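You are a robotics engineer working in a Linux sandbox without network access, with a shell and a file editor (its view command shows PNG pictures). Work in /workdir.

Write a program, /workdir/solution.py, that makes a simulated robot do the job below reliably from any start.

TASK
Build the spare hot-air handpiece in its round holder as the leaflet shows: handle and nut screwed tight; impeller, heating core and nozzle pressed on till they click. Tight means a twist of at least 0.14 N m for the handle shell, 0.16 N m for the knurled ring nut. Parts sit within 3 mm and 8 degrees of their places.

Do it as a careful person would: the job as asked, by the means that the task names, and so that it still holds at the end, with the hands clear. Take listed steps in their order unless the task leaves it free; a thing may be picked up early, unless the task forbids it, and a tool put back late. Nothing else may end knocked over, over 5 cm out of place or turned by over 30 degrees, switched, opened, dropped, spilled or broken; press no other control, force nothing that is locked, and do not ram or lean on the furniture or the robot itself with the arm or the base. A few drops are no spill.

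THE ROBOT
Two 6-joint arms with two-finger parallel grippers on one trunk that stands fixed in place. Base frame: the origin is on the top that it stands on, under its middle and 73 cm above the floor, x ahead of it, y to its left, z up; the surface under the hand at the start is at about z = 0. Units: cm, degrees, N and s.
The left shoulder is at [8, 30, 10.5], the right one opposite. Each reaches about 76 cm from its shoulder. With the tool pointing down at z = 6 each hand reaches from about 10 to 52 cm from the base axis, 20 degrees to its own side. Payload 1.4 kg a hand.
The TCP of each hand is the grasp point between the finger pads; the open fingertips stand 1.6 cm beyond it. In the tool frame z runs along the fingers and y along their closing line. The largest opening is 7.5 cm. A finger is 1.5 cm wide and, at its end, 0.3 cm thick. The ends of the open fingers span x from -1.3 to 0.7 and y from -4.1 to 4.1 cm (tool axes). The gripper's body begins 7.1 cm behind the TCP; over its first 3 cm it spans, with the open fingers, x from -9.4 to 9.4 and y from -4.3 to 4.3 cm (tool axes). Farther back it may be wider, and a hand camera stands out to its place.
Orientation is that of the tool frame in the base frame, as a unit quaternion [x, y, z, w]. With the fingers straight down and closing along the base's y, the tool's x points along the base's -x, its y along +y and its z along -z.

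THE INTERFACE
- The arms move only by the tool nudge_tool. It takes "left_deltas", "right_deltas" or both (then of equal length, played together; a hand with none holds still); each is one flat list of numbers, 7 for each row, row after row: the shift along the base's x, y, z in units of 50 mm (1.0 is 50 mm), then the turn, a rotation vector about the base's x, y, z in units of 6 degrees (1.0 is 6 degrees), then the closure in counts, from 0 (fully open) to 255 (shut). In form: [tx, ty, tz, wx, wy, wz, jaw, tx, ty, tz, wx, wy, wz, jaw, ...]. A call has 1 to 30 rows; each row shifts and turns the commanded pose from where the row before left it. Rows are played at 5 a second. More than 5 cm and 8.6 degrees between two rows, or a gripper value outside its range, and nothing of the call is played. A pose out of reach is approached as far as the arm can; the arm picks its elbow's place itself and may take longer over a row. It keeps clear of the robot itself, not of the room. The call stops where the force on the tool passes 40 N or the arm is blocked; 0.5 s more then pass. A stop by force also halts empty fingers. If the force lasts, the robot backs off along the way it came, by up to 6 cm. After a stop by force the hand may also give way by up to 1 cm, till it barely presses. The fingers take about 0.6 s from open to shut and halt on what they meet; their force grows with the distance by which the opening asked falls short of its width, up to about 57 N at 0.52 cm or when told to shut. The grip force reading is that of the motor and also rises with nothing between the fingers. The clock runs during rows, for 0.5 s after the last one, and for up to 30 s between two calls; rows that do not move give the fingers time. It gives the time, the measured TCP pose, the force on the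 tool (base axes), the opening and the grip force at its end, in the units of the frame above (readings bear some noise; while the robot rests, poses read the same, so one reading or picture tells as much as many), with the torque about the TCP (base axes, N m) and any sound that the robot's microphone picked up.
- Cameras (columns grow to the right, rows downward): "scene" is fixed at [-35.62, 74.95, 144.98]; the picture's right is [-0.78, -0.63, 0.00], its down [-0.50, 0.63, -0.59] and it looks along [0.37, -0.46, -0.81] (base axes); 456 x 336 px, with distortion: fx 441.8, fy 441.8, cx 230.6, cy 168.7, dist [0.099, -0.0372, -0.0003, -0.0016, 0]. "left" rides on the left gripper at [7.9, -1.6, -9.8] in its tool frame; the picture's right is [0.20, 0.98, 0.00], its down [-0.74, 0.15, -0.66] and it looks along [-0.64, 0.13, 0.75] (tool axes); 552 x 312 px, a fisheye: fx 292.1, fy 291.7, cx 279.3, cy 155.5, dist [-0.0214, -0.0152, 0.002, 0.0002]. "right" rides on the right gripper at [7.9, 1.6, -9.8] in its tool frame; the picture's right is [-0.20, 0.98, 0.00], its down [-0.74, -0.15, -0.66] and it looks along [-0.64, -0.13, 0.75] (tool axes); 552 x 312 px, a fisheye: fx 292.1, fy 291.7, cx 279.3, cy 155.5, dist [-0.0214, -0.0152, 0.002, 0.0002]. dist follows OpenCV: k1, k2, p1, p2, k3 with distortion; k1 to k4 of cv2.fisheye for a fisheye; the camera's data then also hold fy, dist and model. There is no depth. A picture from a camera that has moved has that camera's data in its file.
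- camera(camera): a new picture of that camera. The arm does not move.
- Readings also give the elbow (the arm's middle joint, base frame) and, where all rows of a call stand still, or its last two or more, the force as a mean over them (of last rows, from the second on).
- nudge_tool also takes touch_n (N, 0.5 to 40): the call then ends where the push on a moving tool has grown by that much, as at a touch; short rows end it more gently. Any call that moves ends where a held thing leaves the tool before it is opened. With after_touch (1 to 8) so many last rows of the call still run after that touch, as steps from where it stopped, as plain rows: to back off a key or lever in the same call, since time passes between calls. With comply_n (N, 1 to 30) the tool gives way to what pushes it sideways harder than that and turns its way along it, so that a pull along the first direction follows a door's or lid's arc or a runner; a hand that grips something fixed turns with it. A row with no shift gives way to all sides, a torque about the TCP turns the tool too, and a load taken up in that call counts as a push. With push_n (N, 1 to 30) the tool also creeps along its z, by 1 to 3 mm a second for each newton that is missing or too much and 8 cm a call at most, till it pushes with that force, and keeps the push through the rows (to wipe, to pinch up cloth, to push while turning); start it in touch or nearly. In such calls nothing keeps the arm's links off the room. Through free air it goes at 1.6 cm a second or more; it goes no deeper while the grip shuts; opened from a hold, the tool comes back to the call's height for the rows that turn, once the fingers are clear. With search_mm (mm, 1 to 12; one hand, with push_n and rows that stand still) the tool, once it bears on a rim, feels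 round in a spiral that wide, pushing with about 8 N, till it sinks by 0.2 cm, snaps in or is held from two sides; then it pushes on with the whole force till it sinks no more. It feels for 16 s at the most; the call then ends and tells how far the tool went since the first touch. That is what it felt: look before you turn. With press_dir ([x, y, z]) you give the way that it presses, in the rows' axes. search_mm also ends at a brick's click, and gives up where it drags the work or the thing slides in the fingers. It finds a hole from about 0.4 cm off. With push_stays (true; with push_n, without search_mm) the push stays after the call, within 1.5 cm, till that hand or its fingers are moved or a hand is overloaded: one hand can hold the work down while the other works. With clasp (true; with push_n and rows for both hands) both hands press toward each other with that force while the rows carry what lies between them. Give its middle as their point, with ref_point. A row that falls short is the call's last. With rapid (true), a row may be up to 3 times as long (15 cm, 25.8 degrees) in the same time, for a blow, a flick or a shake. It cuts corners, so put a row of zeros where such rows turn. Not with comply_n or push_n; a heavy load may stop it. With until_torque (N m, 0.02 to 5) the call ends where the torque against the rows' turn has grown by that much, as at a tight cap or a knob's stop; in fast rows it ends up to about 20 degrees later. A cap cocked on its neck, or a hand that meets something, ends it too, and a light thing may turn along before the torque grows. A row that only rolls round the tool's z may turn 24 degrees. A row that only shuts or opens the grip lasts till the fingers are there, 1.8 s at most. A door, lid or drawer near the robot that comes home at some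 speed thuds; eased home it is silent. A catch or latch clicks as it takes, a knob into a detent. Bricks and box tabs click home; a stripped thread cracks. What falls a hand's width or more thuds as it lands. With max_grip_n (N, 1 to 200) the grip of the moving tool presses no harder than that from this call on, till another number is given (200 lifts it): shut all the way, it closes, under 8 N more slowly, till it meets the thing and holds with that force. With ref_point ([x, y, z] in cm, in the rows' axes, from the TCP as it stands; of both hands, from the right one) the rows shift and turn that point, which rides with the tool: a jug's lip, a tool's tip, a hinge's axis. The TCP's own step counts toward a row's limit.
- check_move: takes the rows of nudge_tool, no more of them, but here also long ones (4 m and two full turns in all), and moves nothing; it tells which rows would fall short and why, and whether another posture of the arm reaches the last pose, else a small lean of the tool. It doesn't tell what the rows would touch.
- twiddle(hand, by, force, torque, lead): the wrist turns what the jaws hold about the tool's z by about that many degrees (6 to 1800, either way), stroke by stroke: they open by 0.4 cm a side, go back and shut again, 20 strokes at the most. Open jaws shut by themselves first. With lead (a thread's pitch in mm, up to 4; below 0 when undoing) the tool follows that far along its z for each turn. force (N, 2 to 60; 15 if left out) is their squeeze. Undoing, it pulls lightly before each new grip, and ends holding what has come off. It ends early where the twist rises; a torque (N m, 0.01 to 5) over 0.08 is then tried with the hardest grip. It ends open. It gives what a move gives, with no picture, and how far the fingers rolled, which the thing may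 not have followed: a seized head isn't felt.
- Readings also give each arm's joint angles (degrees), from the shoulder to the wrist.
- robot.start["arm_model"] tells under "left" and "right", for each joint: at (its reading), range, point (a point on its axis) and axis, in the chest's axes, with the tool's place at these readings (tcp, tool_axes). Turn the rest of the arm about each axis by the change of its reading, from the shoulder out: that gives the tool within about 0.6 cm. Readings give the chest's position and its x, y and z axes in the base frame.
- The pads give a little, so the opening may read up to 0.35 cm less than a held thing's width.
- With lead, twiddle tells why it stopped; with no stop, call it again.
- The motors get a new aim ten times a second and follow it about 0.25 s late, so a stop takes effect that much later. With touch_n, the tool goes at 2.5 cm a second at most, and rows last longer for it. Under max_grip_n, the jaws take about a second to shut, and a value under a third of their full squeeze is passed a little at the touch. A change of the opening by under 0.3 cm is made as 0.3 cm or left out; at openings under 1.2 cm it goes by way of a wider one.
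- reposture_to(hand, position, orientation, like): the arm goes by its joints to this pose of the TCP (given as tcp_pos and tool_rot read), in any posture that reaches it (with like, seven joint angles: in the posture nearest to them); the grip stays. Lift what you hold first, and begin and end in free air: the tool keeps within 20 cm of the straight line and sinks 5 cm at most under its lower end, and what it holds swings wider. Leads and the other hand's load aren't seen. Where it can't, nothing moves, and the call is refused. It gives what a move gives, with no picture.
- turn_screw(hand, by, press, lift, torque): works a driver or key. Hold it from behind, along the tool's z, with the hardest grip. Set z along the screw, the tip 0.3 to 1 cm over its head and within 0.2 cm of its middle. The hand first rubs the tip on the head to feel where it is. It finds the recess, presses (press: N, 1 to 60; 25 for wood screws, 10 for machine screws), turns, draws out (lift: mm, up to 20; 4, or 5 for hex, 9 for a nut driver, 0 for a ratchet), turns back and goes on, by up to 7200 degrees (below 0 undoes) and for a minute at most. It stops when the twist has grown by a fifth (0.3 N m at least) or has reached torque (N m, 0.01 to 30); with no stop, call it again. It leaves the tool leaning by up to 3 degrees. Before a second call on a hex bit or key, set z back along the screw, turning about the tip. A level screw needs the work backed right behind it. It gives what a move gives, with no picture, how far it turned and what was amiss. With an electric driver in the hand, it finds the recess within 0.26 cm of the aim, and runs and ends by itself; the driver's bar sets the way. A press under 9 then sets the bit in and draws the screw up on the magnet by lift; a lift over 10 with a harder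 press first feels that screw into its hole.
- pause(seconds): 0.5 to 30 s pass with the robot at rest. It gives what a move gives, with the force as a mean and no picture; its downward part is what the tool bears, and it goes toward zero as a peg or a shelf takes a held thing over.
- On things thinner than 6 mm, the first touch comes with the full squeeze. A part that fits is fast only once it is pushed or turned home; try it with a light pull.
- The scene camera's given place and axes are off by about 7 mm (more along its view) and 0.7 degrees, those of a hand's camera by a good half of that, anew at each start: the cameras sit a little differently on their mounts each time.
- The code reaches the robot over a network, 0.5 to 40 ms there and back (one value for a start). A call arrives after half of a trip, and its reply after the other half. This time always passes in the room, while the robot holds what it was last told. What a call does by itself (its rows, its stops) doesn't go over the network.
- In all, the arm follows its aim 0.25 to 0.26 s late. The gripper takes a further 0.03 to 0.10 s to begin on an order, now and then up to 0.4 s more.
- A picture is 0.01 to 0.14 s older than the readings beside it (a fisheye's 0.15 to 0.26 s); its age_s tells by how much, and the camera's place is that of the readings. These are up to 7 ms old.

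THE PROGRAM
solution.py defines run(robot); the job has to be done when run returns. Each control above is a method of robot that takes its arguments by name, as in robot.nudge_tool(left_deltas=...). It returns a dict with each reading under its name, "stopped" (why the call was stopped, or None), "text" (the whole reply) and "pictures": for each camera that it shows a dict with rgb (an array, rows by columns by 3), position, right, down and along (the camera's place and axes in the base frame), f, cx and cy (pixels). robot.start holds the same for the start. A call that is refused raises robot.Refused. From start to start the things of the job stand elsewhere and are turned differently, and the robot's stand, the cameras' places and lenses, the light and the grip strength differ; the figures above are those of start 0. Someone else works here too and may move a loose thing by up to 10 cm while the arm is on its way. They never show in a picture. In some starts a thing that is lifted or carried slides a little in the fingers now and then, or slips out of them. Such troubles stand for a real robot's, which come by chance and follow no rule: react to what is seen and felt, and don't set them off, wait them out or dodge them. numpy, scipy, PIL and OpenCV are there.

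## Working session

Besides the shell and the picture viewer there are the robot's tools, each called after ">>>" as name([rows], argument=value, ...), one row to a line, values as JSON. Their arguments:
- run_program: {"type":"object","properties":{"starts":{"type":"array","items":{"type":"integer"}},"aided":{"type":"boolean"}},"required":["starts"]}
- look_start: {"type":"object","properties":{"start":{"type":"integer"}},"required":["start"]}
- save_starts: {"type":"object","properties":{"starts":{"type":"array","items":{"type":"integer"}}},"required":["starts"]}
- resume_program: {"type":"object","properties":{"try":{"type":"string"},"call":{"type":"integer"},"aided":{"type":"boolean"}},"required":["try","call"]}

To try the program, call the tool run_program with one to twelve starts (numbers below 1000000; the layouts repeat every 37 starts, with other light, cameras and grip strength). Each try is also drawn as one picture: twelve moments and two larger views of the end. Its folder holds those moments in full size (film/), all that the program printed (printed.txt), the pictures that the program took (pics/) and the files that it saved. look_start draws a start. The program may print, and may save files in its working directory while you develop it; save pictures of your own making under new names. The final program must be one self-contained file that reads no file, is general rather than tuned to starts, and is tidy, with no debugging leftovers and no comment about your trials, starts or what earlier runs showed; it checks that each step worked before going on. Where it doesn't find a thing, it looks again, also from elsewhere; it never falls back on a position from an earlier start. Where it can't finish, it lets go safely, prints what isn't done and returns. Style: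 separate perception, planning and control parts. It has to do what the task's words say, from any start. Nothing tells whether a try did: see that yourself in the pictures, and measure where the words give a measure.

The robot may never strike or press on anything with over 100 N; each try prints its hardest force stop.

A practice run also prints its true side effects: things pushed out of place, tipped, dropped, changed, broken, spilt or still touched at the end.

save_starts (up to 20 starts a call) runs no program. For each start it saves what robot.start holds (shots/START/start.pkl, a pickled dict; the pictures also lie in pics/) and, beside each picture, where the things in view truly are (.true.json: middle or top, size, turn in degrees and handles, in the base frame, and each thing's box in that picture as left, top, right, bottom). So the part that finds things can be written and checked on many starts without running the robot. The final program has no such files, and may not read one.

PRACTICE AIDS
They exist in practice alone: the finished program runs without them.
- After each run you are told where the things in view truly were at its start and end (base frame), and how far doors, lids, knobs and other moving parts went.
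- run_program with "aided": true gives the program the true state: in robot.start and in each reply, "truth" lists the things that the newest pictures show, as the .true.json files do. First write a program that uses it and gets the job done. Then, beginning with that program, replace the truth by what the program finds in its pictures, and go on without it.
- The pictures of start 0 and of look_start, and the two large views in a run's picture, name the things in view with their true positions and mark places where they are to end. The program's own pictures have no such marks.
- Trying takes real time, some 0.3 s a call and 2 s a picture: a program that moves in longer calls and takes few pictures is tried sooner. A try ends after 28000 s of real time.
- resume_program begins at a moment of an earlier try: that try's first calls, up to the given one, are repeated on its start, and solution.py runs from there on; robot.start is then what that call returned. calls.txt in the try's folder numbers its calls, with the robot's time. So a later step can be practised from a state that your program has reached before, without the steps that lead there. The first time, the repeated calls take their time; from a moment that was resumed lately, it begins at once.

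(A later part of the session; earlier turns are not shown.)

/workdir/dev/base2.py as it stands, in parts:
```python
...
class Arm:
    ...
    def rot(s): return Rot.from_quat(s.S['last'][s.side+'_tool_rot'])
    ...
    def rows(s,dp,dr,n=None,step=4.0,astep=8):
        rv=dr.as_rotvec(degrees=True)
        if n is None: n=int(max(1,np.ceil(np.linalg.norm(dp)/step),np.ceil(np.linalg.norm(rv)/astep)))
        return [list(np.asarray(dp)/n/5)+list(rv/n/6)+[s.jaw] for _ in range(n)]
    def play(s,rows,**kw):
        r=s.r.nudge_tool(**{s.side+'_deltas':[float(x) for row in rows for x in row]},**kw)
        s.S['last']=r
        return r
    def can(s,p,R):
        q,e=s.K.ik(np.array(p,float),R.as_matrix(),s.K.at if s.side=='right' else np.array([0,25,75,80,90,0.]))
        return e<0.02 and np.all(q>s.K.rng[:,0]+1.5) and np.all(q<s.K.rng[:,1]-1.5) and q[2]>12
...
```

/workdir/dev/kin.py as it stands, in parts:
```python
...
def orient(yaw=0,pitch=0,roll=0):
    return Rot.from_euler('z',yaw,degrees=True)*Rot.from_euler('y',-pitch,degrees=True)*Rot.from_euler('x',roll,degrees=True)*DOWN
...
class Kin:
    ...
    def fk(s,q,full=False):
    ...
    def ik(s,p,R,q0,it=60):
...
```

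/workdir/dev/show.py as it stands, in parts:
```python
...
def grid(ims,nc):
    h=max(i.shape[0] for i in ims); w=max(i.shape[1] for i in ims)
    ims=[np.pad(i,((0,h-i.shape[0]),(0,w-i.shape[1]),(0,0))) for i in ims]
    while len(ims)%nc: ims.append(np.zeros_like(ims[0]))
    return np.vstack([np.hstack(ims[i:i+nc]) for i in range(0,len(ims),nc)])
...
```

View /workdir/view/a.png

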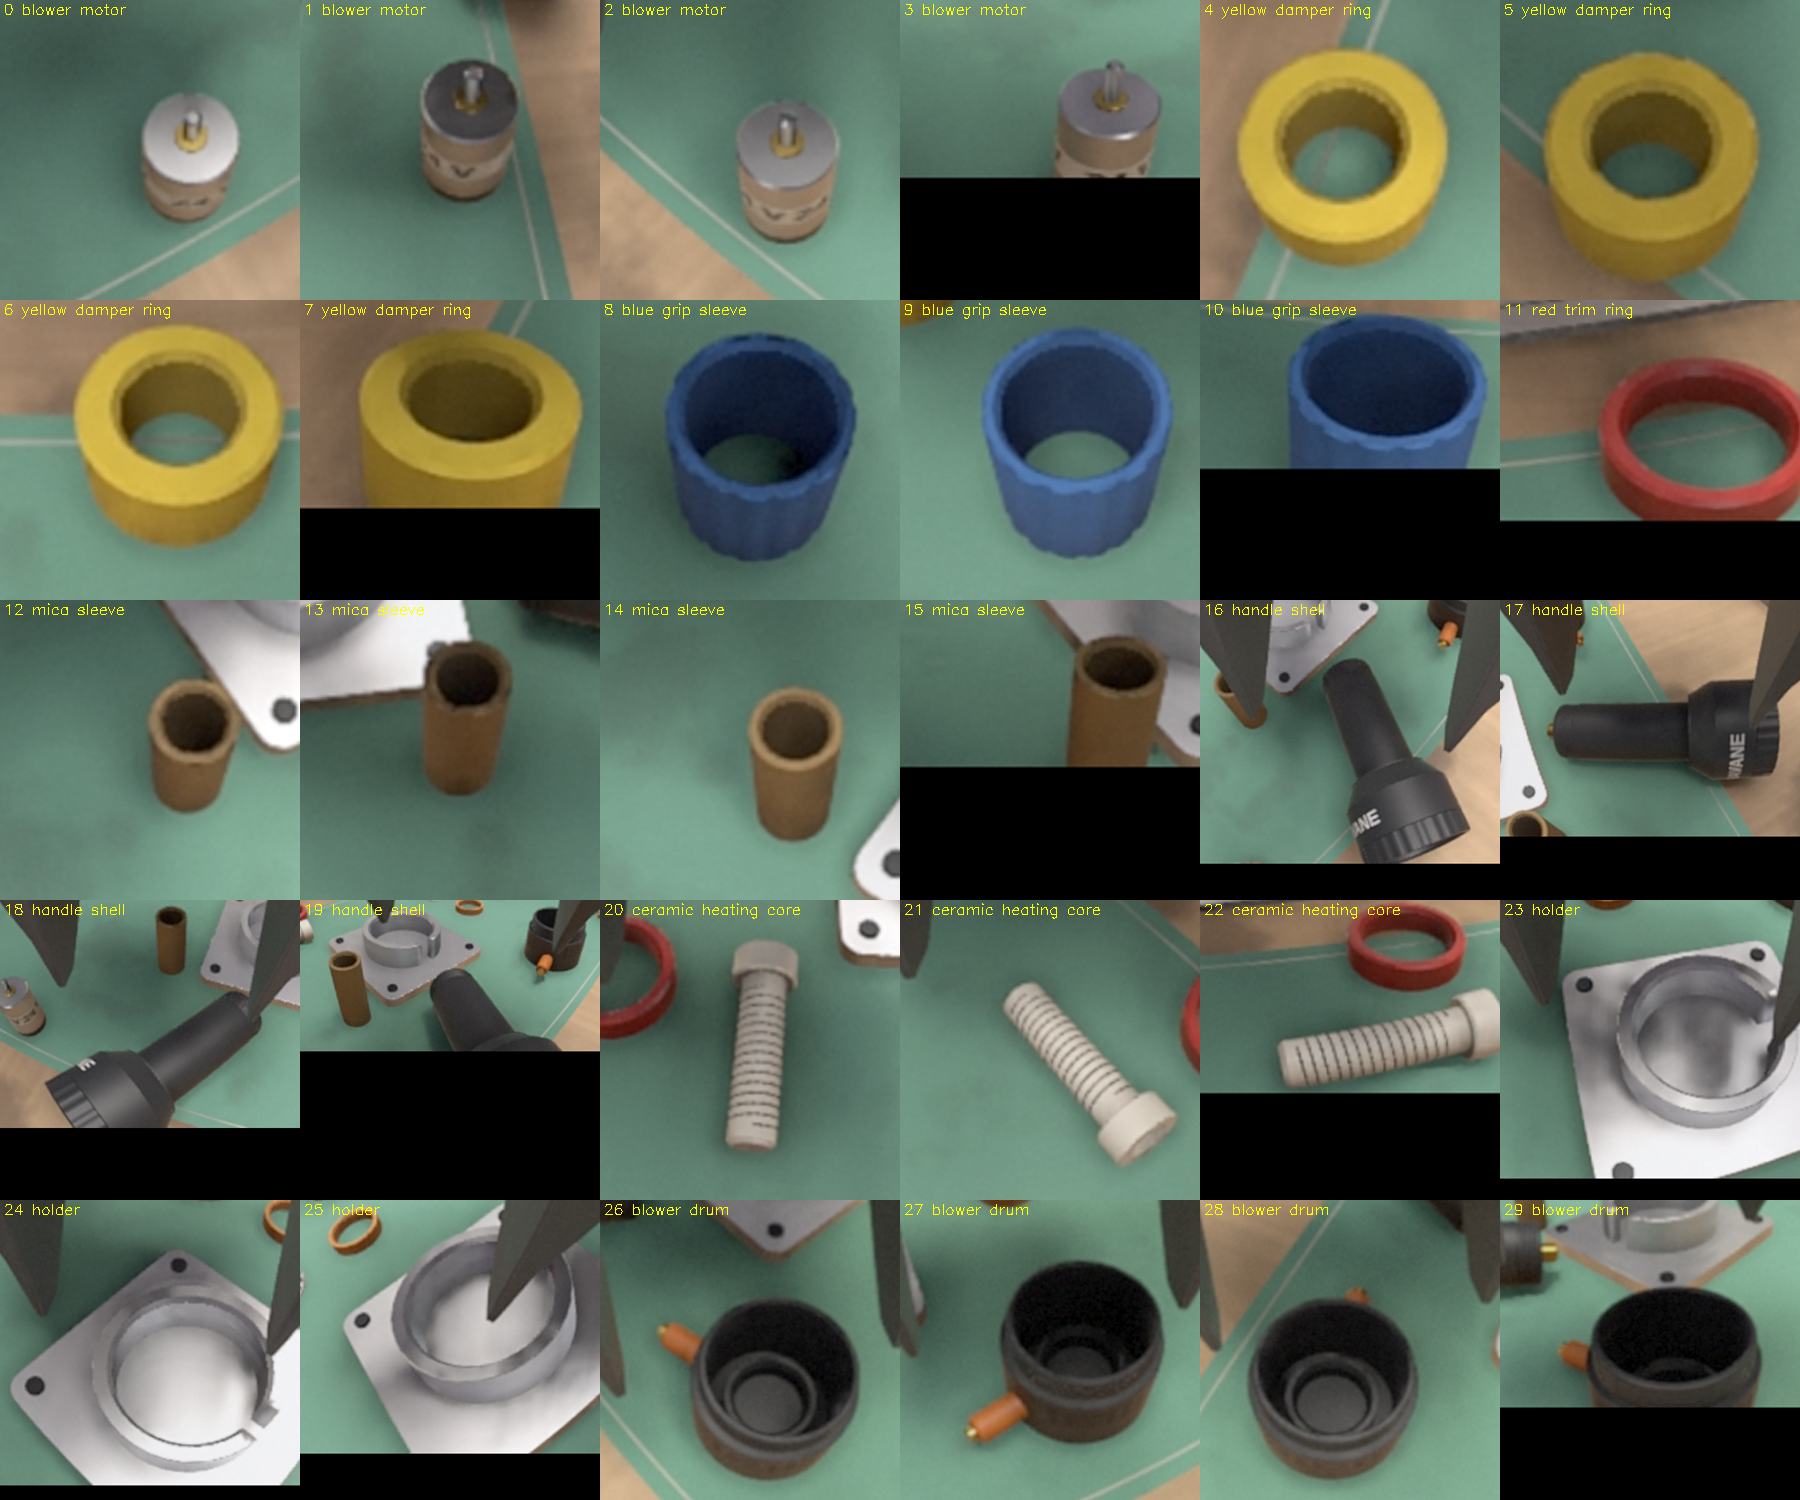

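View /workdir/view/b.png

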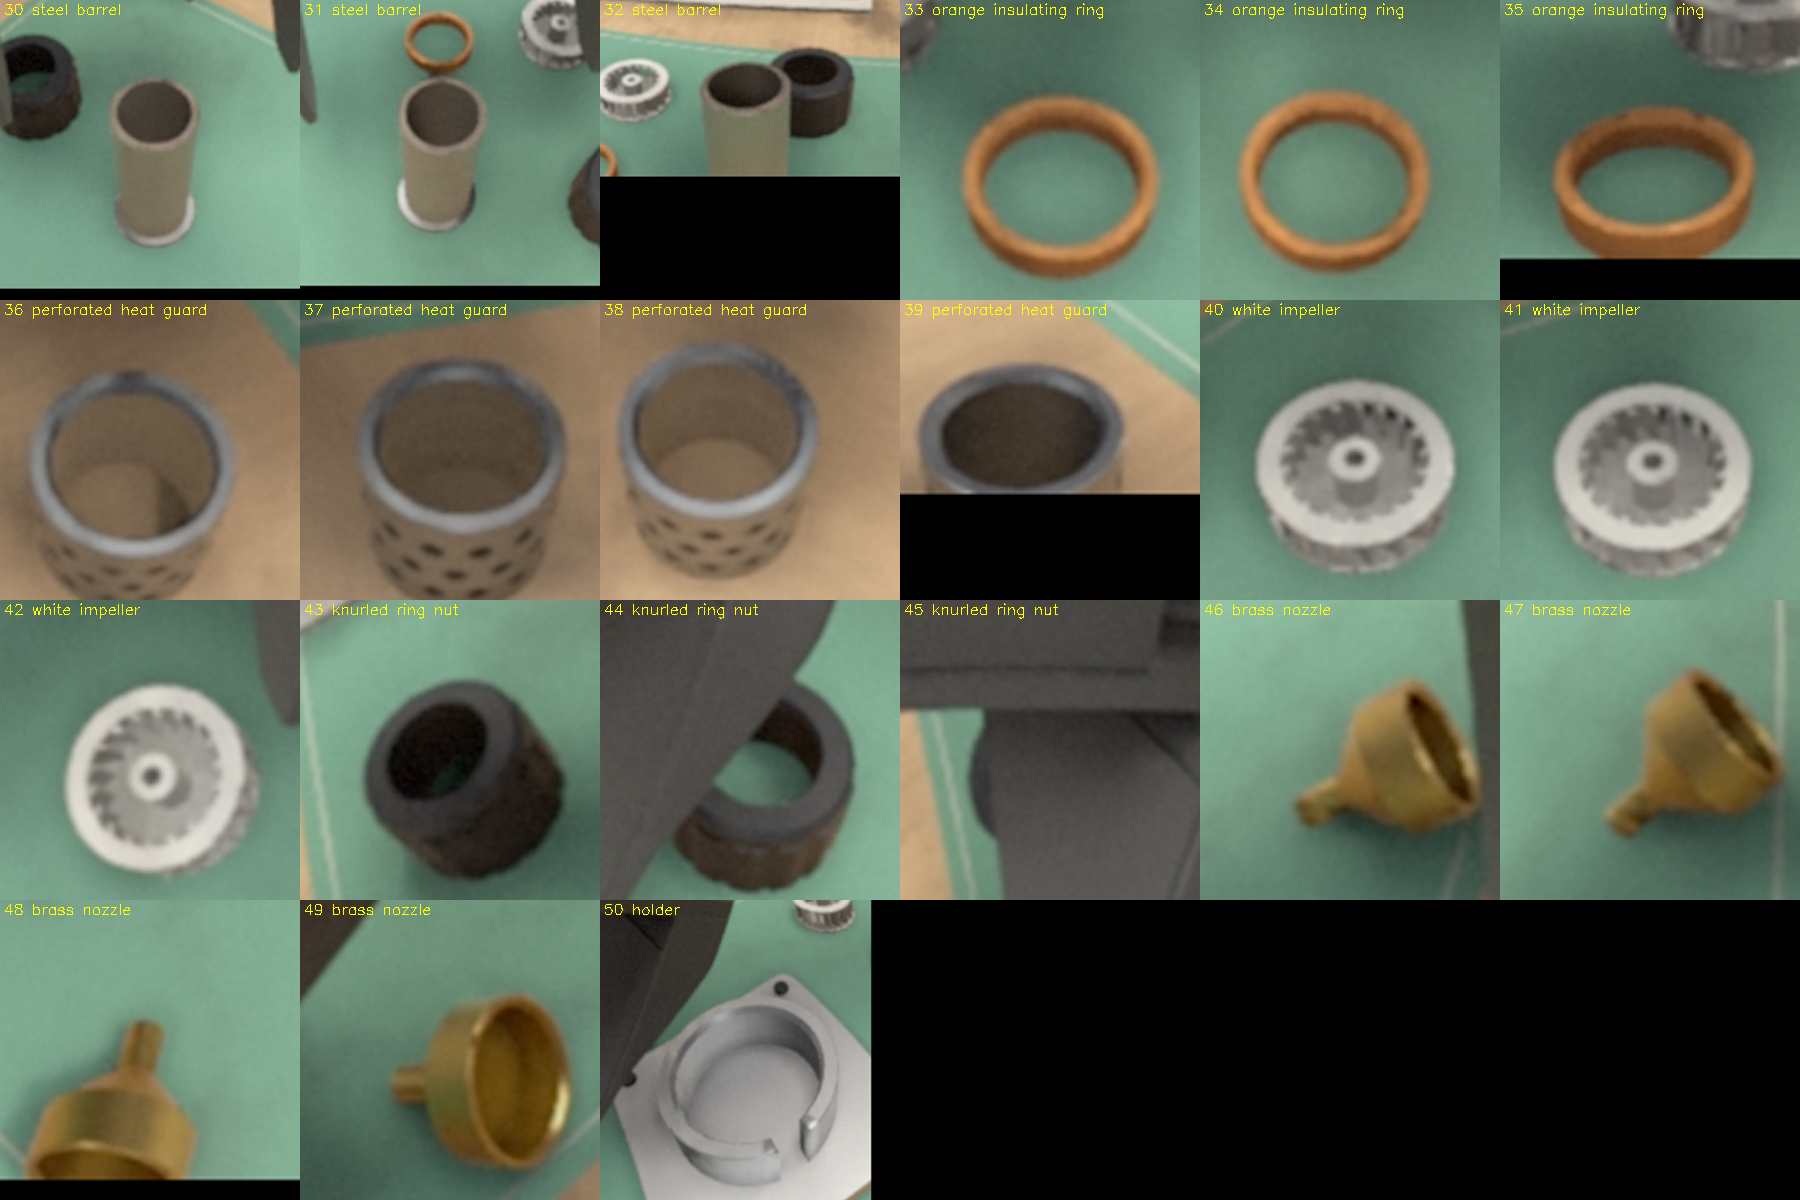

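```bash
cd /workdir; cat > dev/fit0.py <<'E'
import sys; sys.path.insert(0,'dev')
import numpy as np, cv2, pickle
from scipy.spatial.transform import Rotation as Rot
from scipy.optimize import least_squares
np.set_printoptions(precision=2,suppress=True,linewidth=200)
K=[-0.0214,-0.0152,0.002,0.0002]
def projc(d):
    x,y,z=d[...,0],d[...,1],d[...,2]
    r=np.hypot(x,y)+1e-12; t=np.arctan2(r,z); t2=t*t
    td=t*(1+t2*(K[0]+t2*(K[1]+t2*(K[2]+t2*K[3]))))
    return np.stack([292.1*td*x/r+279.3,291.7*td*y/r+155.5],-1)
def camof(p):
    R=Rot.from_matrix(np.array([p['right'],p['down'],p['along']]).T).as_matrix()
    return np.array(p['position'],float),R
def proj(cam,X): return projc((X-cam[0])@cam[1])
def tube(ro,ri,h): return [(ri,0),(ro,0),(ro,h),(ri,h)]
PROF={
'blower drum':[(0,0),(2.65,0),(2.65,3.0),(2.45,3.0),(2.45,4.0),(2.15,4.0),(2.15,0.4),(0,0.4)],
'blower motor':[(0,0),(1.2,0),(1.2,4.0),(0.2,4.0),(0.2,5.2),(0,5.2)],
'yellow damper ring':tube(2.05,1.3,2.8),
'blue grip sleeve':tube(2.08,1.8,5.0),
'red trim ring':tube(2.15,1.8,1.2),
'mica sleeve':tube(1.0,0.75,5.0),
'steel barrel':[(1.1,0),(1.55,0),(1.55,0.2),(1.3,0.2),(1.3,7.4),(1.1,7.4)],
'orange insulating ring':tube(1.55,1.33,0.8),
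'perforated heat guard':tube(1.65,1.38,3.2),
'white impeller':[(0,0),(1.9,0),(1.9,1.4),(1.4,1.4),(1.4,0.2),(0,0.2)],
'knurled ring nut':tube(2.1,1.38,2.7),
'handle shell':[(2.4,0),(2.8,0),(2.8,3.5),(1.75,5),(1.75,12.2),(0.35,12.2),(0.35,13.1),(0,13.1),(0,4),(2.4,3)],
'ceramic heating core':[(0,0),(1.0,0),(1.0,1.2),(0.7,1.2),(0.7,6.4),(0,6.4)],
'brass nozzle':[(1.35,0),(1.55,0),(1.55,1.4),(0.4,2.5),(0.4,3.7),(0,3.7),(0,2.2),(1.35,1.3)],
}
def occ(prof):
    g=np.zeros((800,200),np.uint8)
    cv2.fillPoly(g,[np.round((np.array(prof)*50+[0,10])*16).astype(np.int32)],1,shift=4)
    g[:,0]=g[:,1]
    return cv2.erode(g,np.ones((3,3),np.uint8),borderValue=1)
def frame(a):
    u=np.cross(a,[0.3,0.9,0.1]); u/=np.linalg.norm(u); return np.array([u,np.cross(a,u),a]).T
def blocked(g,C,X,L=6,n=60):
    d=C-X; d/=np.linalg.norm(d,axis=1)[:,None]
    s=(np.linspace(0.03,1,n)**1.6*L)[None,:,None]
    Q=X[:,None]+s*d[:,None]
    r=np.clip(np.hypot(Q[...,0],Q[...,1])*50+0.5,0,199).astype(int); h=np.clip(Q[...,2]*50+10.5,0,799).astype(int)
    return g[h,r].any(1)
def samples(prof,g,C,step=0.3):
    """returns (i0,i1,frac,phi,isrim)"""
    out=[];n=len(prof)
    for i,(r,h) in enumerate(prof):
        a=np.array(prof[i])-prof[i-1]; b=np.array(prof[(i+1)%n])-prof[i]
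        if r>0.1:
            m=max(8,int(2*np.pi*r/step)); ph=np.arange(m)*2*np.pi/m
            out.append(np.c_[np.full(m,i),np.full(m,i),np.zeros(m),ph,np.ones(m)])
        j=(i+1)%n
        if b[1]>0.3 and r>0.1:
            sl=b[0]/b[1]; rc=np.hypot(C[0],C[1]); c=(r+sl*(C[2]-h))/rc
            if abs(c)<1:
                m=max(2,int(b[1]/step)); f=(np.arange(m)+.5)/m
                for sg in(1,-1): out.append(np.c_[np.full(m,i),np.full(m,j),f,np.full(m,np.arctan2(C[1],C[0])+sg*np.arccos(c)),np.zeros(m)])
    S=np.vstack(out); X,_=pts(prof,S)
    return S[~blocked(g,C,X)]
def pts(prof,S):
    P=np.array(prof,float); a=P[S[:,0].astype(int)]; b=P[S[:,1].astype(int)]
    rh=a+(b-a)*S[:,2:3]; c,s=np.cos(S[:,3]),np.sin(S[:,3])
    X=np.c_[rh[:,0]*c,rh[:,0]*s,rh[:,1]]
    d=b-a; T=np.where(S[:,4:5]>0,np.c_[-s,c,0*c],np.c_[d[:,0]*c,d[:,0]*s,d[:,1]])
    return X,T/np.linalg.norm(T,axis=1)[:,None]
def pose_of(t):
    if t['tilt']<45: a=np.array([0,0,1.])
    else:
        y,ti=np.radians([t['yaw'],t['tilt']]); a=np.array([np.cos(y)*np.sin(ti),np.sin(y)*np.sin(ti),np.cos(ti)])
    c=np.array(t['centre'],float)
    if t['name']=='blower drum':
        y=np.radians(t['yaw']); c=c+DRUMOFF*np.array([-np.sin(y),np.cos(y),0])
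    return c-a*t['size'][2]/2,frame(a)
DRUMOFF=1.0
def prep(rgb):
    return cv2.GaussianBlur(np.sqrt(rgb.astype('f4')+10),(0,0),0.7)
def profile(im,uv,n,w,st=0.5):
    s=np.arange(-w-st,w+st*1.5,st)
    t=np.c_[-n[:,1],n[:,0]]
    v=0
    for k in(-1,0,1):
        m=((uv+k*t)[:,None]+s[None,:,None]*n[:,None]).astype('f4')
        v=v+cv2.remap(im,m[...,0],m[...,1],cv2.INTER_LINEAR,borderMode=cv2.BORDER_REPLICATE)/3
    g=np.linalg.norm(v[:,2:]-v[:,:-2],axis=2)/(2*st)
    return s[1:-1],g
def match(im,uv,n,w):
    s,g=profile(im,uv,n,max(w*2,2))
    pk=(g[:,1:-1]>=g[:,:-2])&(g[:,1:-1]>g[:,2:]); G=g[:,1:-1]
    sc=pk*G/(G+0.3)*np.exp(-0.5*(s[1:-1]/w)**2)
    k=sc.argmax(1); i=np.arange(len(k))
    a,b,c=g[i,k],g[i,k+1],g[i,k+2]
    d=s[k+1]+0.5*np.clip(0.5*(a-c)/np.minimum(a-2*b+c,-1e-6),-.5,.5)
    return d,(sc[i,k]>0.01)*b*b/(b*b+0.25**2)
OCC={n:occ(p) for n,p in PROF.items()}
def scene_edges(cam,poses,mask):
    out=[]
    for n,(p,R) in poses.items():
        uv0=proj(cam,p[None])[0]
        if ((p-cam[0])@cam[1])[2]<2 or not(-60<uv0[0]<610 and -60<uv0[1]<370): continue
        C=(cam[0]-p)@R; S=samples(PROF[n],OCC[n],C,step=max(0.2,np.linalg.norm(C)/292*5))
        X,T=pts(PROF[n],S); X=X@R.T+p; T=T@R.T
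        uv=proj(cam,X); t=proj(cam,X+0.01*T)-uv; t/=np.linalg.norm(t,axis=1)[:,None]+1e-9
        ok=(uv[:,0]>3)&(uv[:,0]<548)&(uv[:,1]>3)&(uv[:,1]<308)
        ok[ok]=~mask[uv[ok,1].round().astype(int),uv[ok,0].round().astype(int)]
        if ok.sum()>10: out.append(dict(n=n,S=S[ok],X=X[ok],uv=uv[ok],nr=np.c_[-t[ok,1],t[ok,0]]))
    return out
def fmask(D,side):
    a=np.array([d['pic']['rgb'] for d in D if d['side']==side]).astype('f4')
    m=np.percentile(a.max(3),85,axis=0)<105
    return cv2.dilate(m.astype('u1'),np.ones((7,7),'u1'))>0
def upd(cam,x): return cam[0]+x[:3],Rot.from_rotvec(x[3:]).as_matrix()@cam[1]
def fitcam(im,cam,poses,mask,wide=True):
    cam0=cam
    if wide:
        E=scene_edges(cam,poses,mask)
        if not E: return cam,0,0
        uv=np.vstack([e['uv'] for e in E]); nr=np.vstack([e['nr'] for e in E]); X=np.vstack([e['X'] for e in E])
        b=cv2.GaussianBlur(im,(0,0),1.0); gx=cv2.Sobel(b,-1,1,0)/8; gy=cv2.Sobel(b,-1,0,1)/8
        J=np.dstack([(gx*gx).sum(2),(gx*gy).sum(2),(gy*gy).sum(2)]); tr=J[...,0]+J[...,2]
        O=np.dstack([J[...,0]-J[...,2],2*J[...,1]])/(tr+0.04)[...,None]; O[mask]=0; O=cv2.GaussianBlur(O,(0,0),1.5)
        c2=np.c_[nr[:,0]**2-nr[:,1]**2,2*nr[:,0]*nr[:,1]]
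        best=(-1e9,None)
        for rz in(-3,0,3):
          for sc in (-0.8,0,0.8):
            c1=(cam[0]+sc*cam[1][:,2],cam[1]@Rot.from_euler('z',rz,degrees=True).as_matrix()); u=proj(c1,X)
            g=np.stack(np.meshgrid(np.arange(-50,51,2),np.arange(-50,51,2)),-1).reshape(-1,2)
            m=(u[None]+g[:,None]).astype('f4'); v=(cv2.remap(O,m[...,0],m[...,1],cv2.INTER_LINEAR)*c2).sum((1,2))
            k=v.argmax()
            if v[k]>best[0]: best=(v[k],u+g[k])
        x=least_squares(lambda x:np.r_[(proj(upd(cam,x),X)-best[1]).ravel()*3/np.sqrt(len(X)),x[:3]*2],np.zeros(6)).x
        cam=upd(cam,x)
    for w in((8,6,4,3,2,1.5,1.2) if wide else (2,1.5,1.2)):
        E=scene_edges(cam,poses,mask)
        if not E: return cam,0,0
        uv=np.vstack([e['uv'] for e in E]); nr=np.vstack([e['nr'] for e in E]); X=np.vstack([e['X'] for e in E])
        d,wt=match(im,uv,nr,w); wt=np.sqrt(wt)
        x=least_squares(lambda x:np.r_[wt*(((proj(upd(cam,x),X)-uv)*nr).sum(1)-d),(cam[0]+x[:3]-cam0[0])*0.5],np.zeros(6),loss='cauchy',f_scale=w/2).x
        cam=upd(cam,x)
    return cam,np.mean(wt*(abs(d)<1)),len(E)
def draw(rgb,E,sc=2):
    im=cv2.resize(rgb[...,::-1],None,fx=sc,fy=sc,interpolation=cv2.INTER_CUBIC).copy()
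    for e in E:
        for u in e['uv']: cv2.circle(im,tuple(((u*sc+(sc-1)/2)*16).astype(int)),10,(255,0,255),-1,cv2.LINE_AA,4)
    return im[::-1,::-1].copy()
if __name__=='__main__':
    from show import grid
    f=sys.argv[1]; D=pickle.load(open(f,'rb'))
    T={}
    for d in D: T.update({t['name']:t for t in d['truth']})
    poses={n:pose_of(t) for n,t in T.items() if n in PROF}
    M={s:fmask(D,s) for s in('left','right')}
    ims=[]
    for i,d in enumerate(D):
        cam0=camof(d['pic']); cam,q,n=fitcam(prep(d['pic']['rgb']),cam0,poses,M[d['side']])
        d['cam']=cam; d['qual']=(q,n)
        print(i,d['side'],n,round(q,2),cam[0]-cam0[0],Rot.from_matrix(cam[1]@cam0[1].T).as_rotvec(degrees=True),d['q'])
        ims.append(draw(d['pic']['rgb'],scene_edges(cam,poses,M[d['side']]),1.5))
    pickle.dump(D,open(f.replace('.pkl','c.pkl'),'wb'))
    cv2.imwrite('view/m.png',grid([ims[i] for i in (2,7,8,25,27,30)],2))
E
time python3 dev/fit0.py runs/006_start1/d.pkl
```

```text
0 left 4 0.71 [0.7  0.39 0.03] [-0.21  2.99 -2.63] [ 0.4 25.3 75.3 80.  89.7  0.4]
1 left 2 0.81 [ 0.24  0.84 -0.46] [ 1.19  3.71 -2.42] [ 18.1 -17.9 114.6  55.5 102.   68.8]
2 left 10 0.65 [ 1.13  0.56 -0.07] [ 2.61  1.72 -2.31] [ 50.1  13.4  90.8  77.1  96.3 -14.4]
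3 left 7 0.66 [ 0.6   0.78 -0.41] [ 3.4   1.08 -2.39] [ 45.2   2.4  88.8  61.2 100.7 -14.7]
4 left 7 0.7 [ 0.58  0.93 -0.38] [ 2.65  2.13 -2.84] [33.4  9.4 93.1 57.1 90.4 23.5]
5 left 5 0.75 [0.52 0.56 0.09] [ 0.42  3.48 -2.88] [ 7.1 -1.  89.5 84.2 92.4 23. ]
6 left 9 0.65 [ 0.68  0.68 -0.43] [ 2.84  0.69 -2.13] [ 36.9   3.5  96.7  54.6  78.  -20.1]
7 left 11 0.66 [ 0.69  0.79 -0.8 ] [ 2.62  1.11 -2.38] [41.8  7.9 93.5 58.6 74.8 50.6]
8 left 9 0.64 [ 0.9   0.7  -0.42] [ 2.82  0.5  -2.45] [ 49.8  14.8  86.6  63.7  81.7 -24.3]
9 left 10 0.74 [ 0.9   0.16 -0.19] [ 0.96  2.23 -2.65] [ 20.9  -9.8 109.   83.4  94.5 -45.1]
10 left 12 0.74 [ 0.82  0.15 -0.22] [ 1.3   2.46 -2.7 ] [ 17.9 -10.4 107.6  75.   97.  -55.3]
11 left 7 0.68 [ 1.03  0.36 -0.07] [ 2.72  2.22 -2.53] [ 32.9  27.   58.7  81.7  92.7 -35.5]
12 left 12 0.64 [ 0.51  0.19 -0.32] [ 2.2   1.28 -2.31] [ 15.9 -20.5 112.1  63.1  72.1 -37.7]
13 left 3 0.54 [-0.47  0.54 -0.06] [ 1.5  -0.13 -1.5 ] [ 18.8   4.4 108.5  48.9 115.7 -46.4]
14 left 4 0.76 [ 0.27  0.15 -0.16] [ 0.56  3.15 -2.56] [ -8.9 -31.6 113.5  75.   84.4  25.8]
15 left 9 0.68 [ 0.75  0.12 -0.1 ] [ 1.44  2.43 -2.36] [ 10.6   2.4  98.3  65.4  89.1 -54. ]
16 left 9 0.73 [ 0.6   0.63 -0.42] [ 2.16  1.66 -2.41] [31.8  3.8 86.1 78.4 78.  25.2]
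17 left 9 0.71 [0.88 0.66 0.23] [ 2.51  2.95 -2.28] [ 33.2  19.9  77.   75.3 103.6  -9.5]
18 left 4 0.77 [ 0.55  1.11 -0.14] [ 2.07  3.58 -2.59] [ 32.9  25.3  64.1  75.4 103.7  50.5]
19 left 10 0.66 [ 0.63  0.28 -0.27] [ 2.04  2.08 -2.44] [ 15.2 -23.9 125.1  54.7  90.  -39.2]
20 left 8 0.66 [ 0.97  0.62 -0.42] [ 3.01  0.13 -2.42] [ 55.5 -10.  113.1  59.2  80.9 -29.8]
21 left 10 0.69 [ 0.61  0.09 -0.17] [ 0.56  1.88 -2.63] [  3.4  -3.3  94.1  83.1  80.9 -49.5]
22 left 4 0.69 [ 0.55  0.71 -0.54] [ 1.92  2.38 -2.33] [17.9  4.7 98.4 48.8 78.  36.1]
23 right 2 0.93 [ 0.35 -0.07 -0.15] [-3.03 -1.91  1.27] [ 0.4 25.9 73.5 82.  89.7  0.4]
24 right 2 0.33 [ 1.19  0.49 -0.54] [ 3.99  1.39 18.74] [-2.4  1.7 97.1 57.2 67.4 21.7]
25 right 8 0.73 [0.12 0.68 0.3 ] [-1.23 -2.47 -0.23] [ 39.6  22.4  76.5  62.4  81.6 -45.2]
26 right 4 0.81 [0.33 0.02 0.25] [-2.81 -1.98  0.32] [ 15.6 -12.  106.2  72.  103.8  10.8]
27 right 9 0.69 [0.21 0.58 0.04] [-0.77 -3.31 -0.22] [ 62.3  -5.5 111.8  57.4 110.2  -1.7]
28 right 8 0.74 [-0.02  0.67  0.46] [-1.55 -2.31 -0.22] [ 27.   10.6  78.1  70.3  72.9 -54. ]
29 right 6 0.74 [-0.44  1.25  0.33] [-0.96 -3.2  -0.05] [ 69.4  12.1  76.5  73.9  91.3 -42.2]
30 right 7 0.8 [-0.09  0.29 -0.43] [-2.54 -3.07 -0.01] [35.3 21.3 66.5 80.7 88.9 35.6]
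31 right 7 0.72 [ 0.06 -0.28 -0.56] [-2.41 -2.36 -0.49] [ 29.2 -28.9 126.4  59.9  85.4  55.6]
32 right 6 0.83 [ 0.09 -0.54 -0.27] [-2.7  -1.01  0.22] [-10.  -18.  105.9  83.3  75.3   0.4]
33 right 6 0.76 [0.4  0.02 0.28] [-1.73 -1.76 -0.37] [ 12.5 -10.5 114.9  51.8  97.1 -18.2]
34 right 9 0.76 [0.36 0.62 0.49] [-2.1  -1.6   0.28] [ 10.7  17.5  75.2  77.9  74.8 -59. ]
35 right 9 0.77 [0.43 0.37 0.29] [-2.26 -1.82  0.21] [ 12.6  11.1  77.6  85.3  77.8 -39.8]
36 right 8 0.76 [-0.24  1.09  0.11] [-0.73 -3.02  0.45] [ 52.4  11.8  83.4  86.4  93.3 -60.2]
37 right 1 0.98 [3.95 0.17 0.51] [-4.83  8.72  2.62] [ -6.   -1.7 109.1  57.1  72.3  51.4]
38 right 1 0.86 [-0.31  0.13 -0.71] [-2.31 -3.86 -1.67] [27.   6.1 84.8 59.9 87.2 31.9]
39 right 1 0.99 [-0.59  0.27 -0.04] [-2.53 -3.73 -1.06] [27.8 16.2 71.3 72.6 97.9 36.8]
40 right 6 0.75 [ 0.06 -0.2  -0.67] [-2.58 -2.47 -0.54] [ 18.6 -15.6 120.9  49.3  76.8  33.3]
41 right 2 0.79 [-0.13  0.18 -0.28] [-4.54 -1.93  0.95] [16.5  8.7 96.9 54.6 84.6 38.9]
42 right 13 0.77 [0.46 0.35 0.42] [-2.01 -1.81  0.41] [ 11.2 -22.8 112.5  79.   73.4 -61.5]
43 right 6 0.8 [0.46 0.34 0.01] [-0.74 -2.45  0.04] [ 43.9  14.2  86.7  61.1  96.8 -19.1]
44 right 3 0.75 [-0.44  0.14 -0.49] [-3.37 -4.21  0.88] [ 31.8  12.8  87.9  66.8 110.3  35. ]
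45 right 7 0.7 [-0.18  0.58  0.01] [-0.18 -3.33 -0.33] [ 64.6  -9.4 104.5  59.8 100.7 -27.4]
real	0m12.894s
user	0m13.212s
sys	0m0.771s
```

View /workdir/view/m.png

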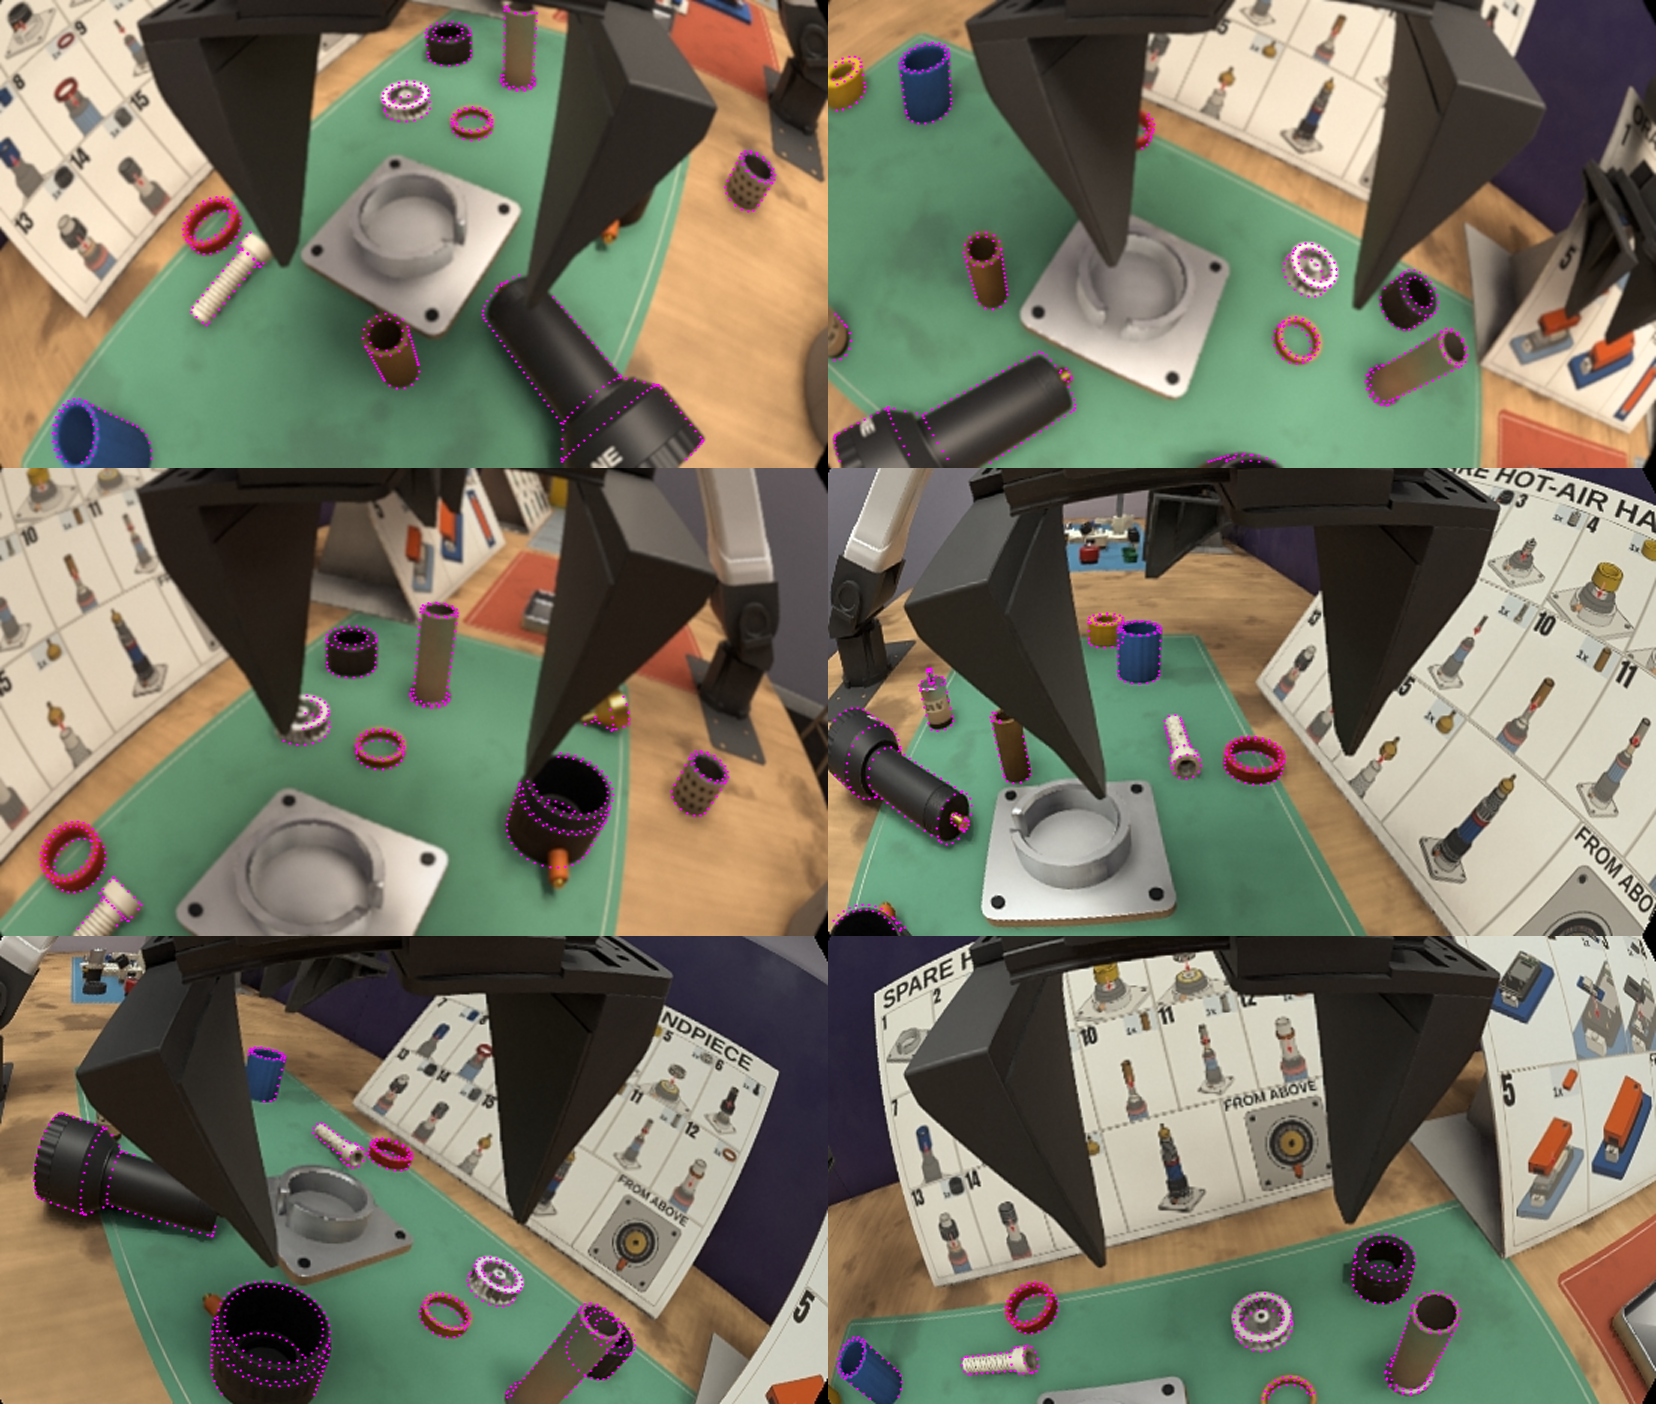

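```bash
cd /workdir; python3 dev/fit0.py runs/007_start38/d.pkl > /dev/null; cat > dev/err1.py <<'E'
import sys; sys.path.insert(0,'dev')
from fit0 import *; from kin import *
st=pickle.load(open('shots/1/start.pkl','rb'))
D=pickle.load(open(sys.argv[1],'rb'))
def gtorque(K,q):
    p,R,P,A=K.fk(q,True)
    coms=[P[1],(P[1]+P[2])/2,(P[2]+P[3])/2,P[4],P[5],p-9*R[:,2]+1*R[:,0]]; ms=[0.1,1.4,1.0,0.4,0.4,0.8]
    return np.array([sum(m*A[i]@np.cross(c-P[i],[0,0,-9.81])/100 for c,m in zip(coms[i:],ms[i:])) for i in range(6)])
for side in('left','right'):
    K=Kin(st,side); E=[d for d in D if d['side']==side and d['qual'][1]>=4 and d['qual'][0]>0.6]
    for d in E:
        c0=camof(d['pic']); d['mount']=(d['rot'].T@(c0[0]-d['pos']),d['rot'].T@c0[1])
        d['q2']=K.ik(d['pos'],d['rot'],d['q'])[0]; d['tau']=gtorque(K,d['q2'])
    print(side,len(E),'mount',np.mean([d['mount'][0] for d in E],0),np.std([d['mount'][0] for d in E],0),'q diff',np.std([d['q2']-d['q'] for d in E],0))
    def res(x,use):
        y=np.zeros(42); y[use]=x; r=[]
        for d in E:
            p,R=K.fk(d['q2']+y[:6]+y[18:24]*d['tau']+y[24:30]*(d['q2']-K.at)/100+y[30:36]*np.tanh(d['tau']/0.1))
            Rb=Rot.from_rotvec(y[15:18],degrees=True).as_matrix(); b=K.pt[0]
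            p=Rb@(p-b)+b+y[12:15]; R=Rb@R
            cp=p+R@(d['mount'][0]+y[6:9]); cR=R@Rot.from_rotvec(y[9:12],degrees=True).as_matrix()@d['mount'][1]
            far=d['cam'][1][:,2]*22
            r.append(np.r_[(cp+cR[:,2]*22-d['cam'][0]-far)*10,Rot.from_matrix(cR@d['cam'][1].T).as_rotvec(degrees=True)*3])
        return np.r_[np.ravel(r),x*0.3]
    for nm,use in(('off+mount',np.r_[0:12]),('+base',np.r_[0:18]),('+flex',np.r_[0:12,18:24]),('+gain',np.r_[0:12,24:30]),('+lash',np.r_[0:12,30:36]),('base flex',np.r_[0:24]),('all',np.r_[0:36])):
        s=least_squares(res,np.zeros(len(use)),args=(use,),loss='soft_l1')
        r=s.fun[:6*len(E)].reshape(-1,6); print(nm,'rms mm',r[:,:3].std(0),'deg',r[:,3:].std(0)/3); print('     ',s.x)
E
python3 dev/err1.py runs/006_start1/dc.pkl
```

```text
left 21 mount [ 7.86 -1.67 -9.82] [0.04 0.03 0.04] q diff [0.03 0.05 0.08 0.06 0.06 0.06]
off+mount rms mm [1.54 3.57 2.09] deg [0.29 0.23 0.19]
      [-0.83  1.3   0.36  0.77 -0.31 -1.31 -0.37  0.38 -0.17 -0.41  0.65  2.17]
+base rms mm [0.68 0.59 0.78] deg [0.26 0.24 0.17]
      [-0.13  0.51  0.09  2.89 -0.74 -1.27 -0.19  0.1  -0.25 -0.53  0.32  1.58  1.33  0.05 -0.9   0.19 -0.89  0.13]
+flex rms mm [1.32 3.58 1.27] deg [0.29 0.29 0.17]
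      [-0.94  1.69 -3.67  1.4  -0.41 -1.37 -0.25  0.32  0.2  -0.46  1.13  2.22  0.   -0.07  0.55  0.16  1.28 -1.02]
+gain rms mm [1.61 1.47 1.33] deg [0.29 0.34 0.43]
      [-0.13  1.15 -0.3   1.17 -0.29 -1.56 -0.23  0.24  0.05 -0.45  0.56  1.87 -2.45 -1.81 -0.5  -1.73 -0.65 -0.13]
+lash rms mm [1.22 3.55 2.06] deg [0.3  0.22 0.18]
      [-0.91  0.67  0.07  0.82 -0.34 -1.34 -0.37  0.36 -0.09 -0.42  0.62  2.23  0.    0.67  0.07  0.27 -0.08 -0.06]
base flex rms mm [0.62 0.55 0.72] deg [0.21 0.25 0.16]
      [-0.1  -0.29  0.06  2.42 -0.52 -1.25 -0.18  0.14  0.03 -0.33  0.68  1.54  1.35 -0.01 -0.55  0.08 -0.89  0.1   0.    0.07  0.09  0.36  0.81 -0.67]
all rms mm [0.69 0.5  0.72] deg [0.18 0.22 0.14]
      [-0.06  0.4  -0.25  1.85 -0.58 -1.29 -0.19  0.15  0.13 -0.37  0.69  1.53  1.22  0.05 -0.19  0.11 -0.84  0.06  0.   -0.05  0.28  0.27  1.05 -1.88 -0.38  1.44 -0.03  0.81 -0.43 -0.04  0.    0.4  -0.25
  0.11 -0.1   0.16]
right 16 mount [ 7.8   1.67 -9.8 ] [0.06 0.04 0.03] q diff [0.05 0.05 0.05 0.04 0.07 0.06]
off+mount rms mm [1.08 1.26 2.07] deg [0.43 0.32 0.19]
      [ 1.34 -0.05  0.36 -0.77  2.78  0.06 -0.36 -0.14 -0.14  0.53 -0.6   0.44]
+base rms mm [0.71 0.91 0.92] deg [0.29 0.23 0.16]
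      [ 0.42  0.68  0.02 -0.61  2.35  0.15 -0.39 -0.39 -0.11  0.17 -0.59  0.1  -0.13  0.09 -0.23 -0.26 -1.07  0.42]
+flex rms mm [1.06 1.2  1.97] deg [0.44 0.31 0.19]
      [ 1.31 -0.68 -0.64 -0.77  2.72  0.07 -0.42 -0.16 -0.08  0.56 -0.49  0.4  -0.    0.07  0.21 -0.04  0.03  0.18]
+gain rms mm [1.07 1.21 1.99] deg [0.43 0.3  0.19]
      [ 1.26  0.06  0.34 -0.77  2.76 -0.   -0.42 -0.13 -0.07  0.53 -0.51  0.43  0.07  1.29  0.4  -0.24  0.32 -0.08]
+lash rms mm [1.11 1.24 2.05] deg [0.42 0.32 0.19]
      [ 1.33 -0.03  0.17 -0.81  2.78  0.02 -0.38 -0.13 -0.13  0.51 -0.66  0.47  0.   -0.03  0.17  0.11 -0.04  0.05]
base flex rms mm [0.68 0.89 0.9 ] deg [0.28 0.22 0.15]
      [ 0.43  0.66 -0.15 -0.71  2.38  0.14 -0.35 -0.38  0.08  0.17 -0.39  0.11 -0.12  0.11 -0.07 -0.1  -1.24  0.43 -0.    0.02  0.03  0.36  0.68  0.85]
all rms mm [0.69 0.87 0.88] deg [0.28 0.21 0.11]
      [ 0.51  0.61 -0.43 -0.94  2.41  0.13 -0.33 -0.37  0.02  0.14 -0.18  0.14 -0.25  0.01 -0.07 -0.14 -1.19  0.51 -0.   -0.03  0.12  0.35  1.23  1.03 -0.45  0.46  0.03  0.34  0.82 -0.15  0.    0.61 -0.43
  0.01 -0.   -0.2 ]
```

```bash
cd /workdir; cat > dev/h1.py <<'E'
import sys; sys.path.insert(0,'dev')
from fit0 import *; from show import grid
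D=pickle.load(open('runs/006_start1/dc.pkl','rb'))
ims=[]
for i in (2,7,25):
  for z in (0.8,2.4):
    d=D[i]; u,v=np.meshgrid(np.arange(-7.5,7.5,0.03),np.arange(-7.5,7.5,0.03))
    X=np.stack([34.5-v,3-u,0*u+z],-1); m=proj(d['cam'],X).astype('f4')
    im=cv2.remap(d['pic']['rgb'],m[...,0],m[...,1],cv2.INTER_CUBIC)[...,::-1].copy()
    for k in range(-7,8):
        for l in range(-7,8): cv2.circle(im,(int(250+k/0.03),int(250+l/0.03)),1+(k==0 and l==0)*2,(0,0,255),-1)
    ims.append(im)
cv2.imwrite('view/a.png',grid(ims[::2]+ims[1::2],3))
E
python3 dev/h1.py
cat > dev/e1.py <<'E'
def run(robot):
    S={'last':robot.start}
    L=Arm(robot,'left',S); R=Arm(robot,'right',S)
    out=[]
    def rep(A,p,o):
        if not A.can(p,o): print('no',p); return
        S['last']=robot.reposture_to(hand=A.side,position=list(map(float,p)),orientation=list(o.as_quat()))
        A.cp=np.array(p,float); A.cR=o
        print(A.side,p,A.pos,A.q,S['last']['t'])
    def shot():
        robot.pause(seconds=0.5); d=R.shot(out); d['other']=(L.pos,L.rot.as_matrix(),L.q,L.gap)
    rep(L,[30,16,14],orient(0,0))
    rep(R,[28,-4,20],orient(70,48))
    shot()
    for yaw in (-45,-90,-135,45):
        rep(L,[30,16,14],orient(yaw,0)); shot()
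    rep(L,[30,10,14],orient(0,0)); rep(R,[30,0,14],orient(70,35)); shot()
    for yaw in (-45,-90,45):
        rep(L,[30,10,14],orient(yaw,0)); shot()
    rep(L,[30,10,14],orient(0,0))
    for jaw in (60,128,200,255):
        L.jaw=jaw; L.play(L.rows(np.zeros(3),Rot.identity(),n=4)); print(jaw,L.gap,S['last']['left_grasp_force']); shot(); L.shot(out)
    pickle.dump(out,open('d.pkl','wb'))
E
cat dev/kin.py dev/base2.py dev/e1.py > solution.py
```

```text
(no output)
```

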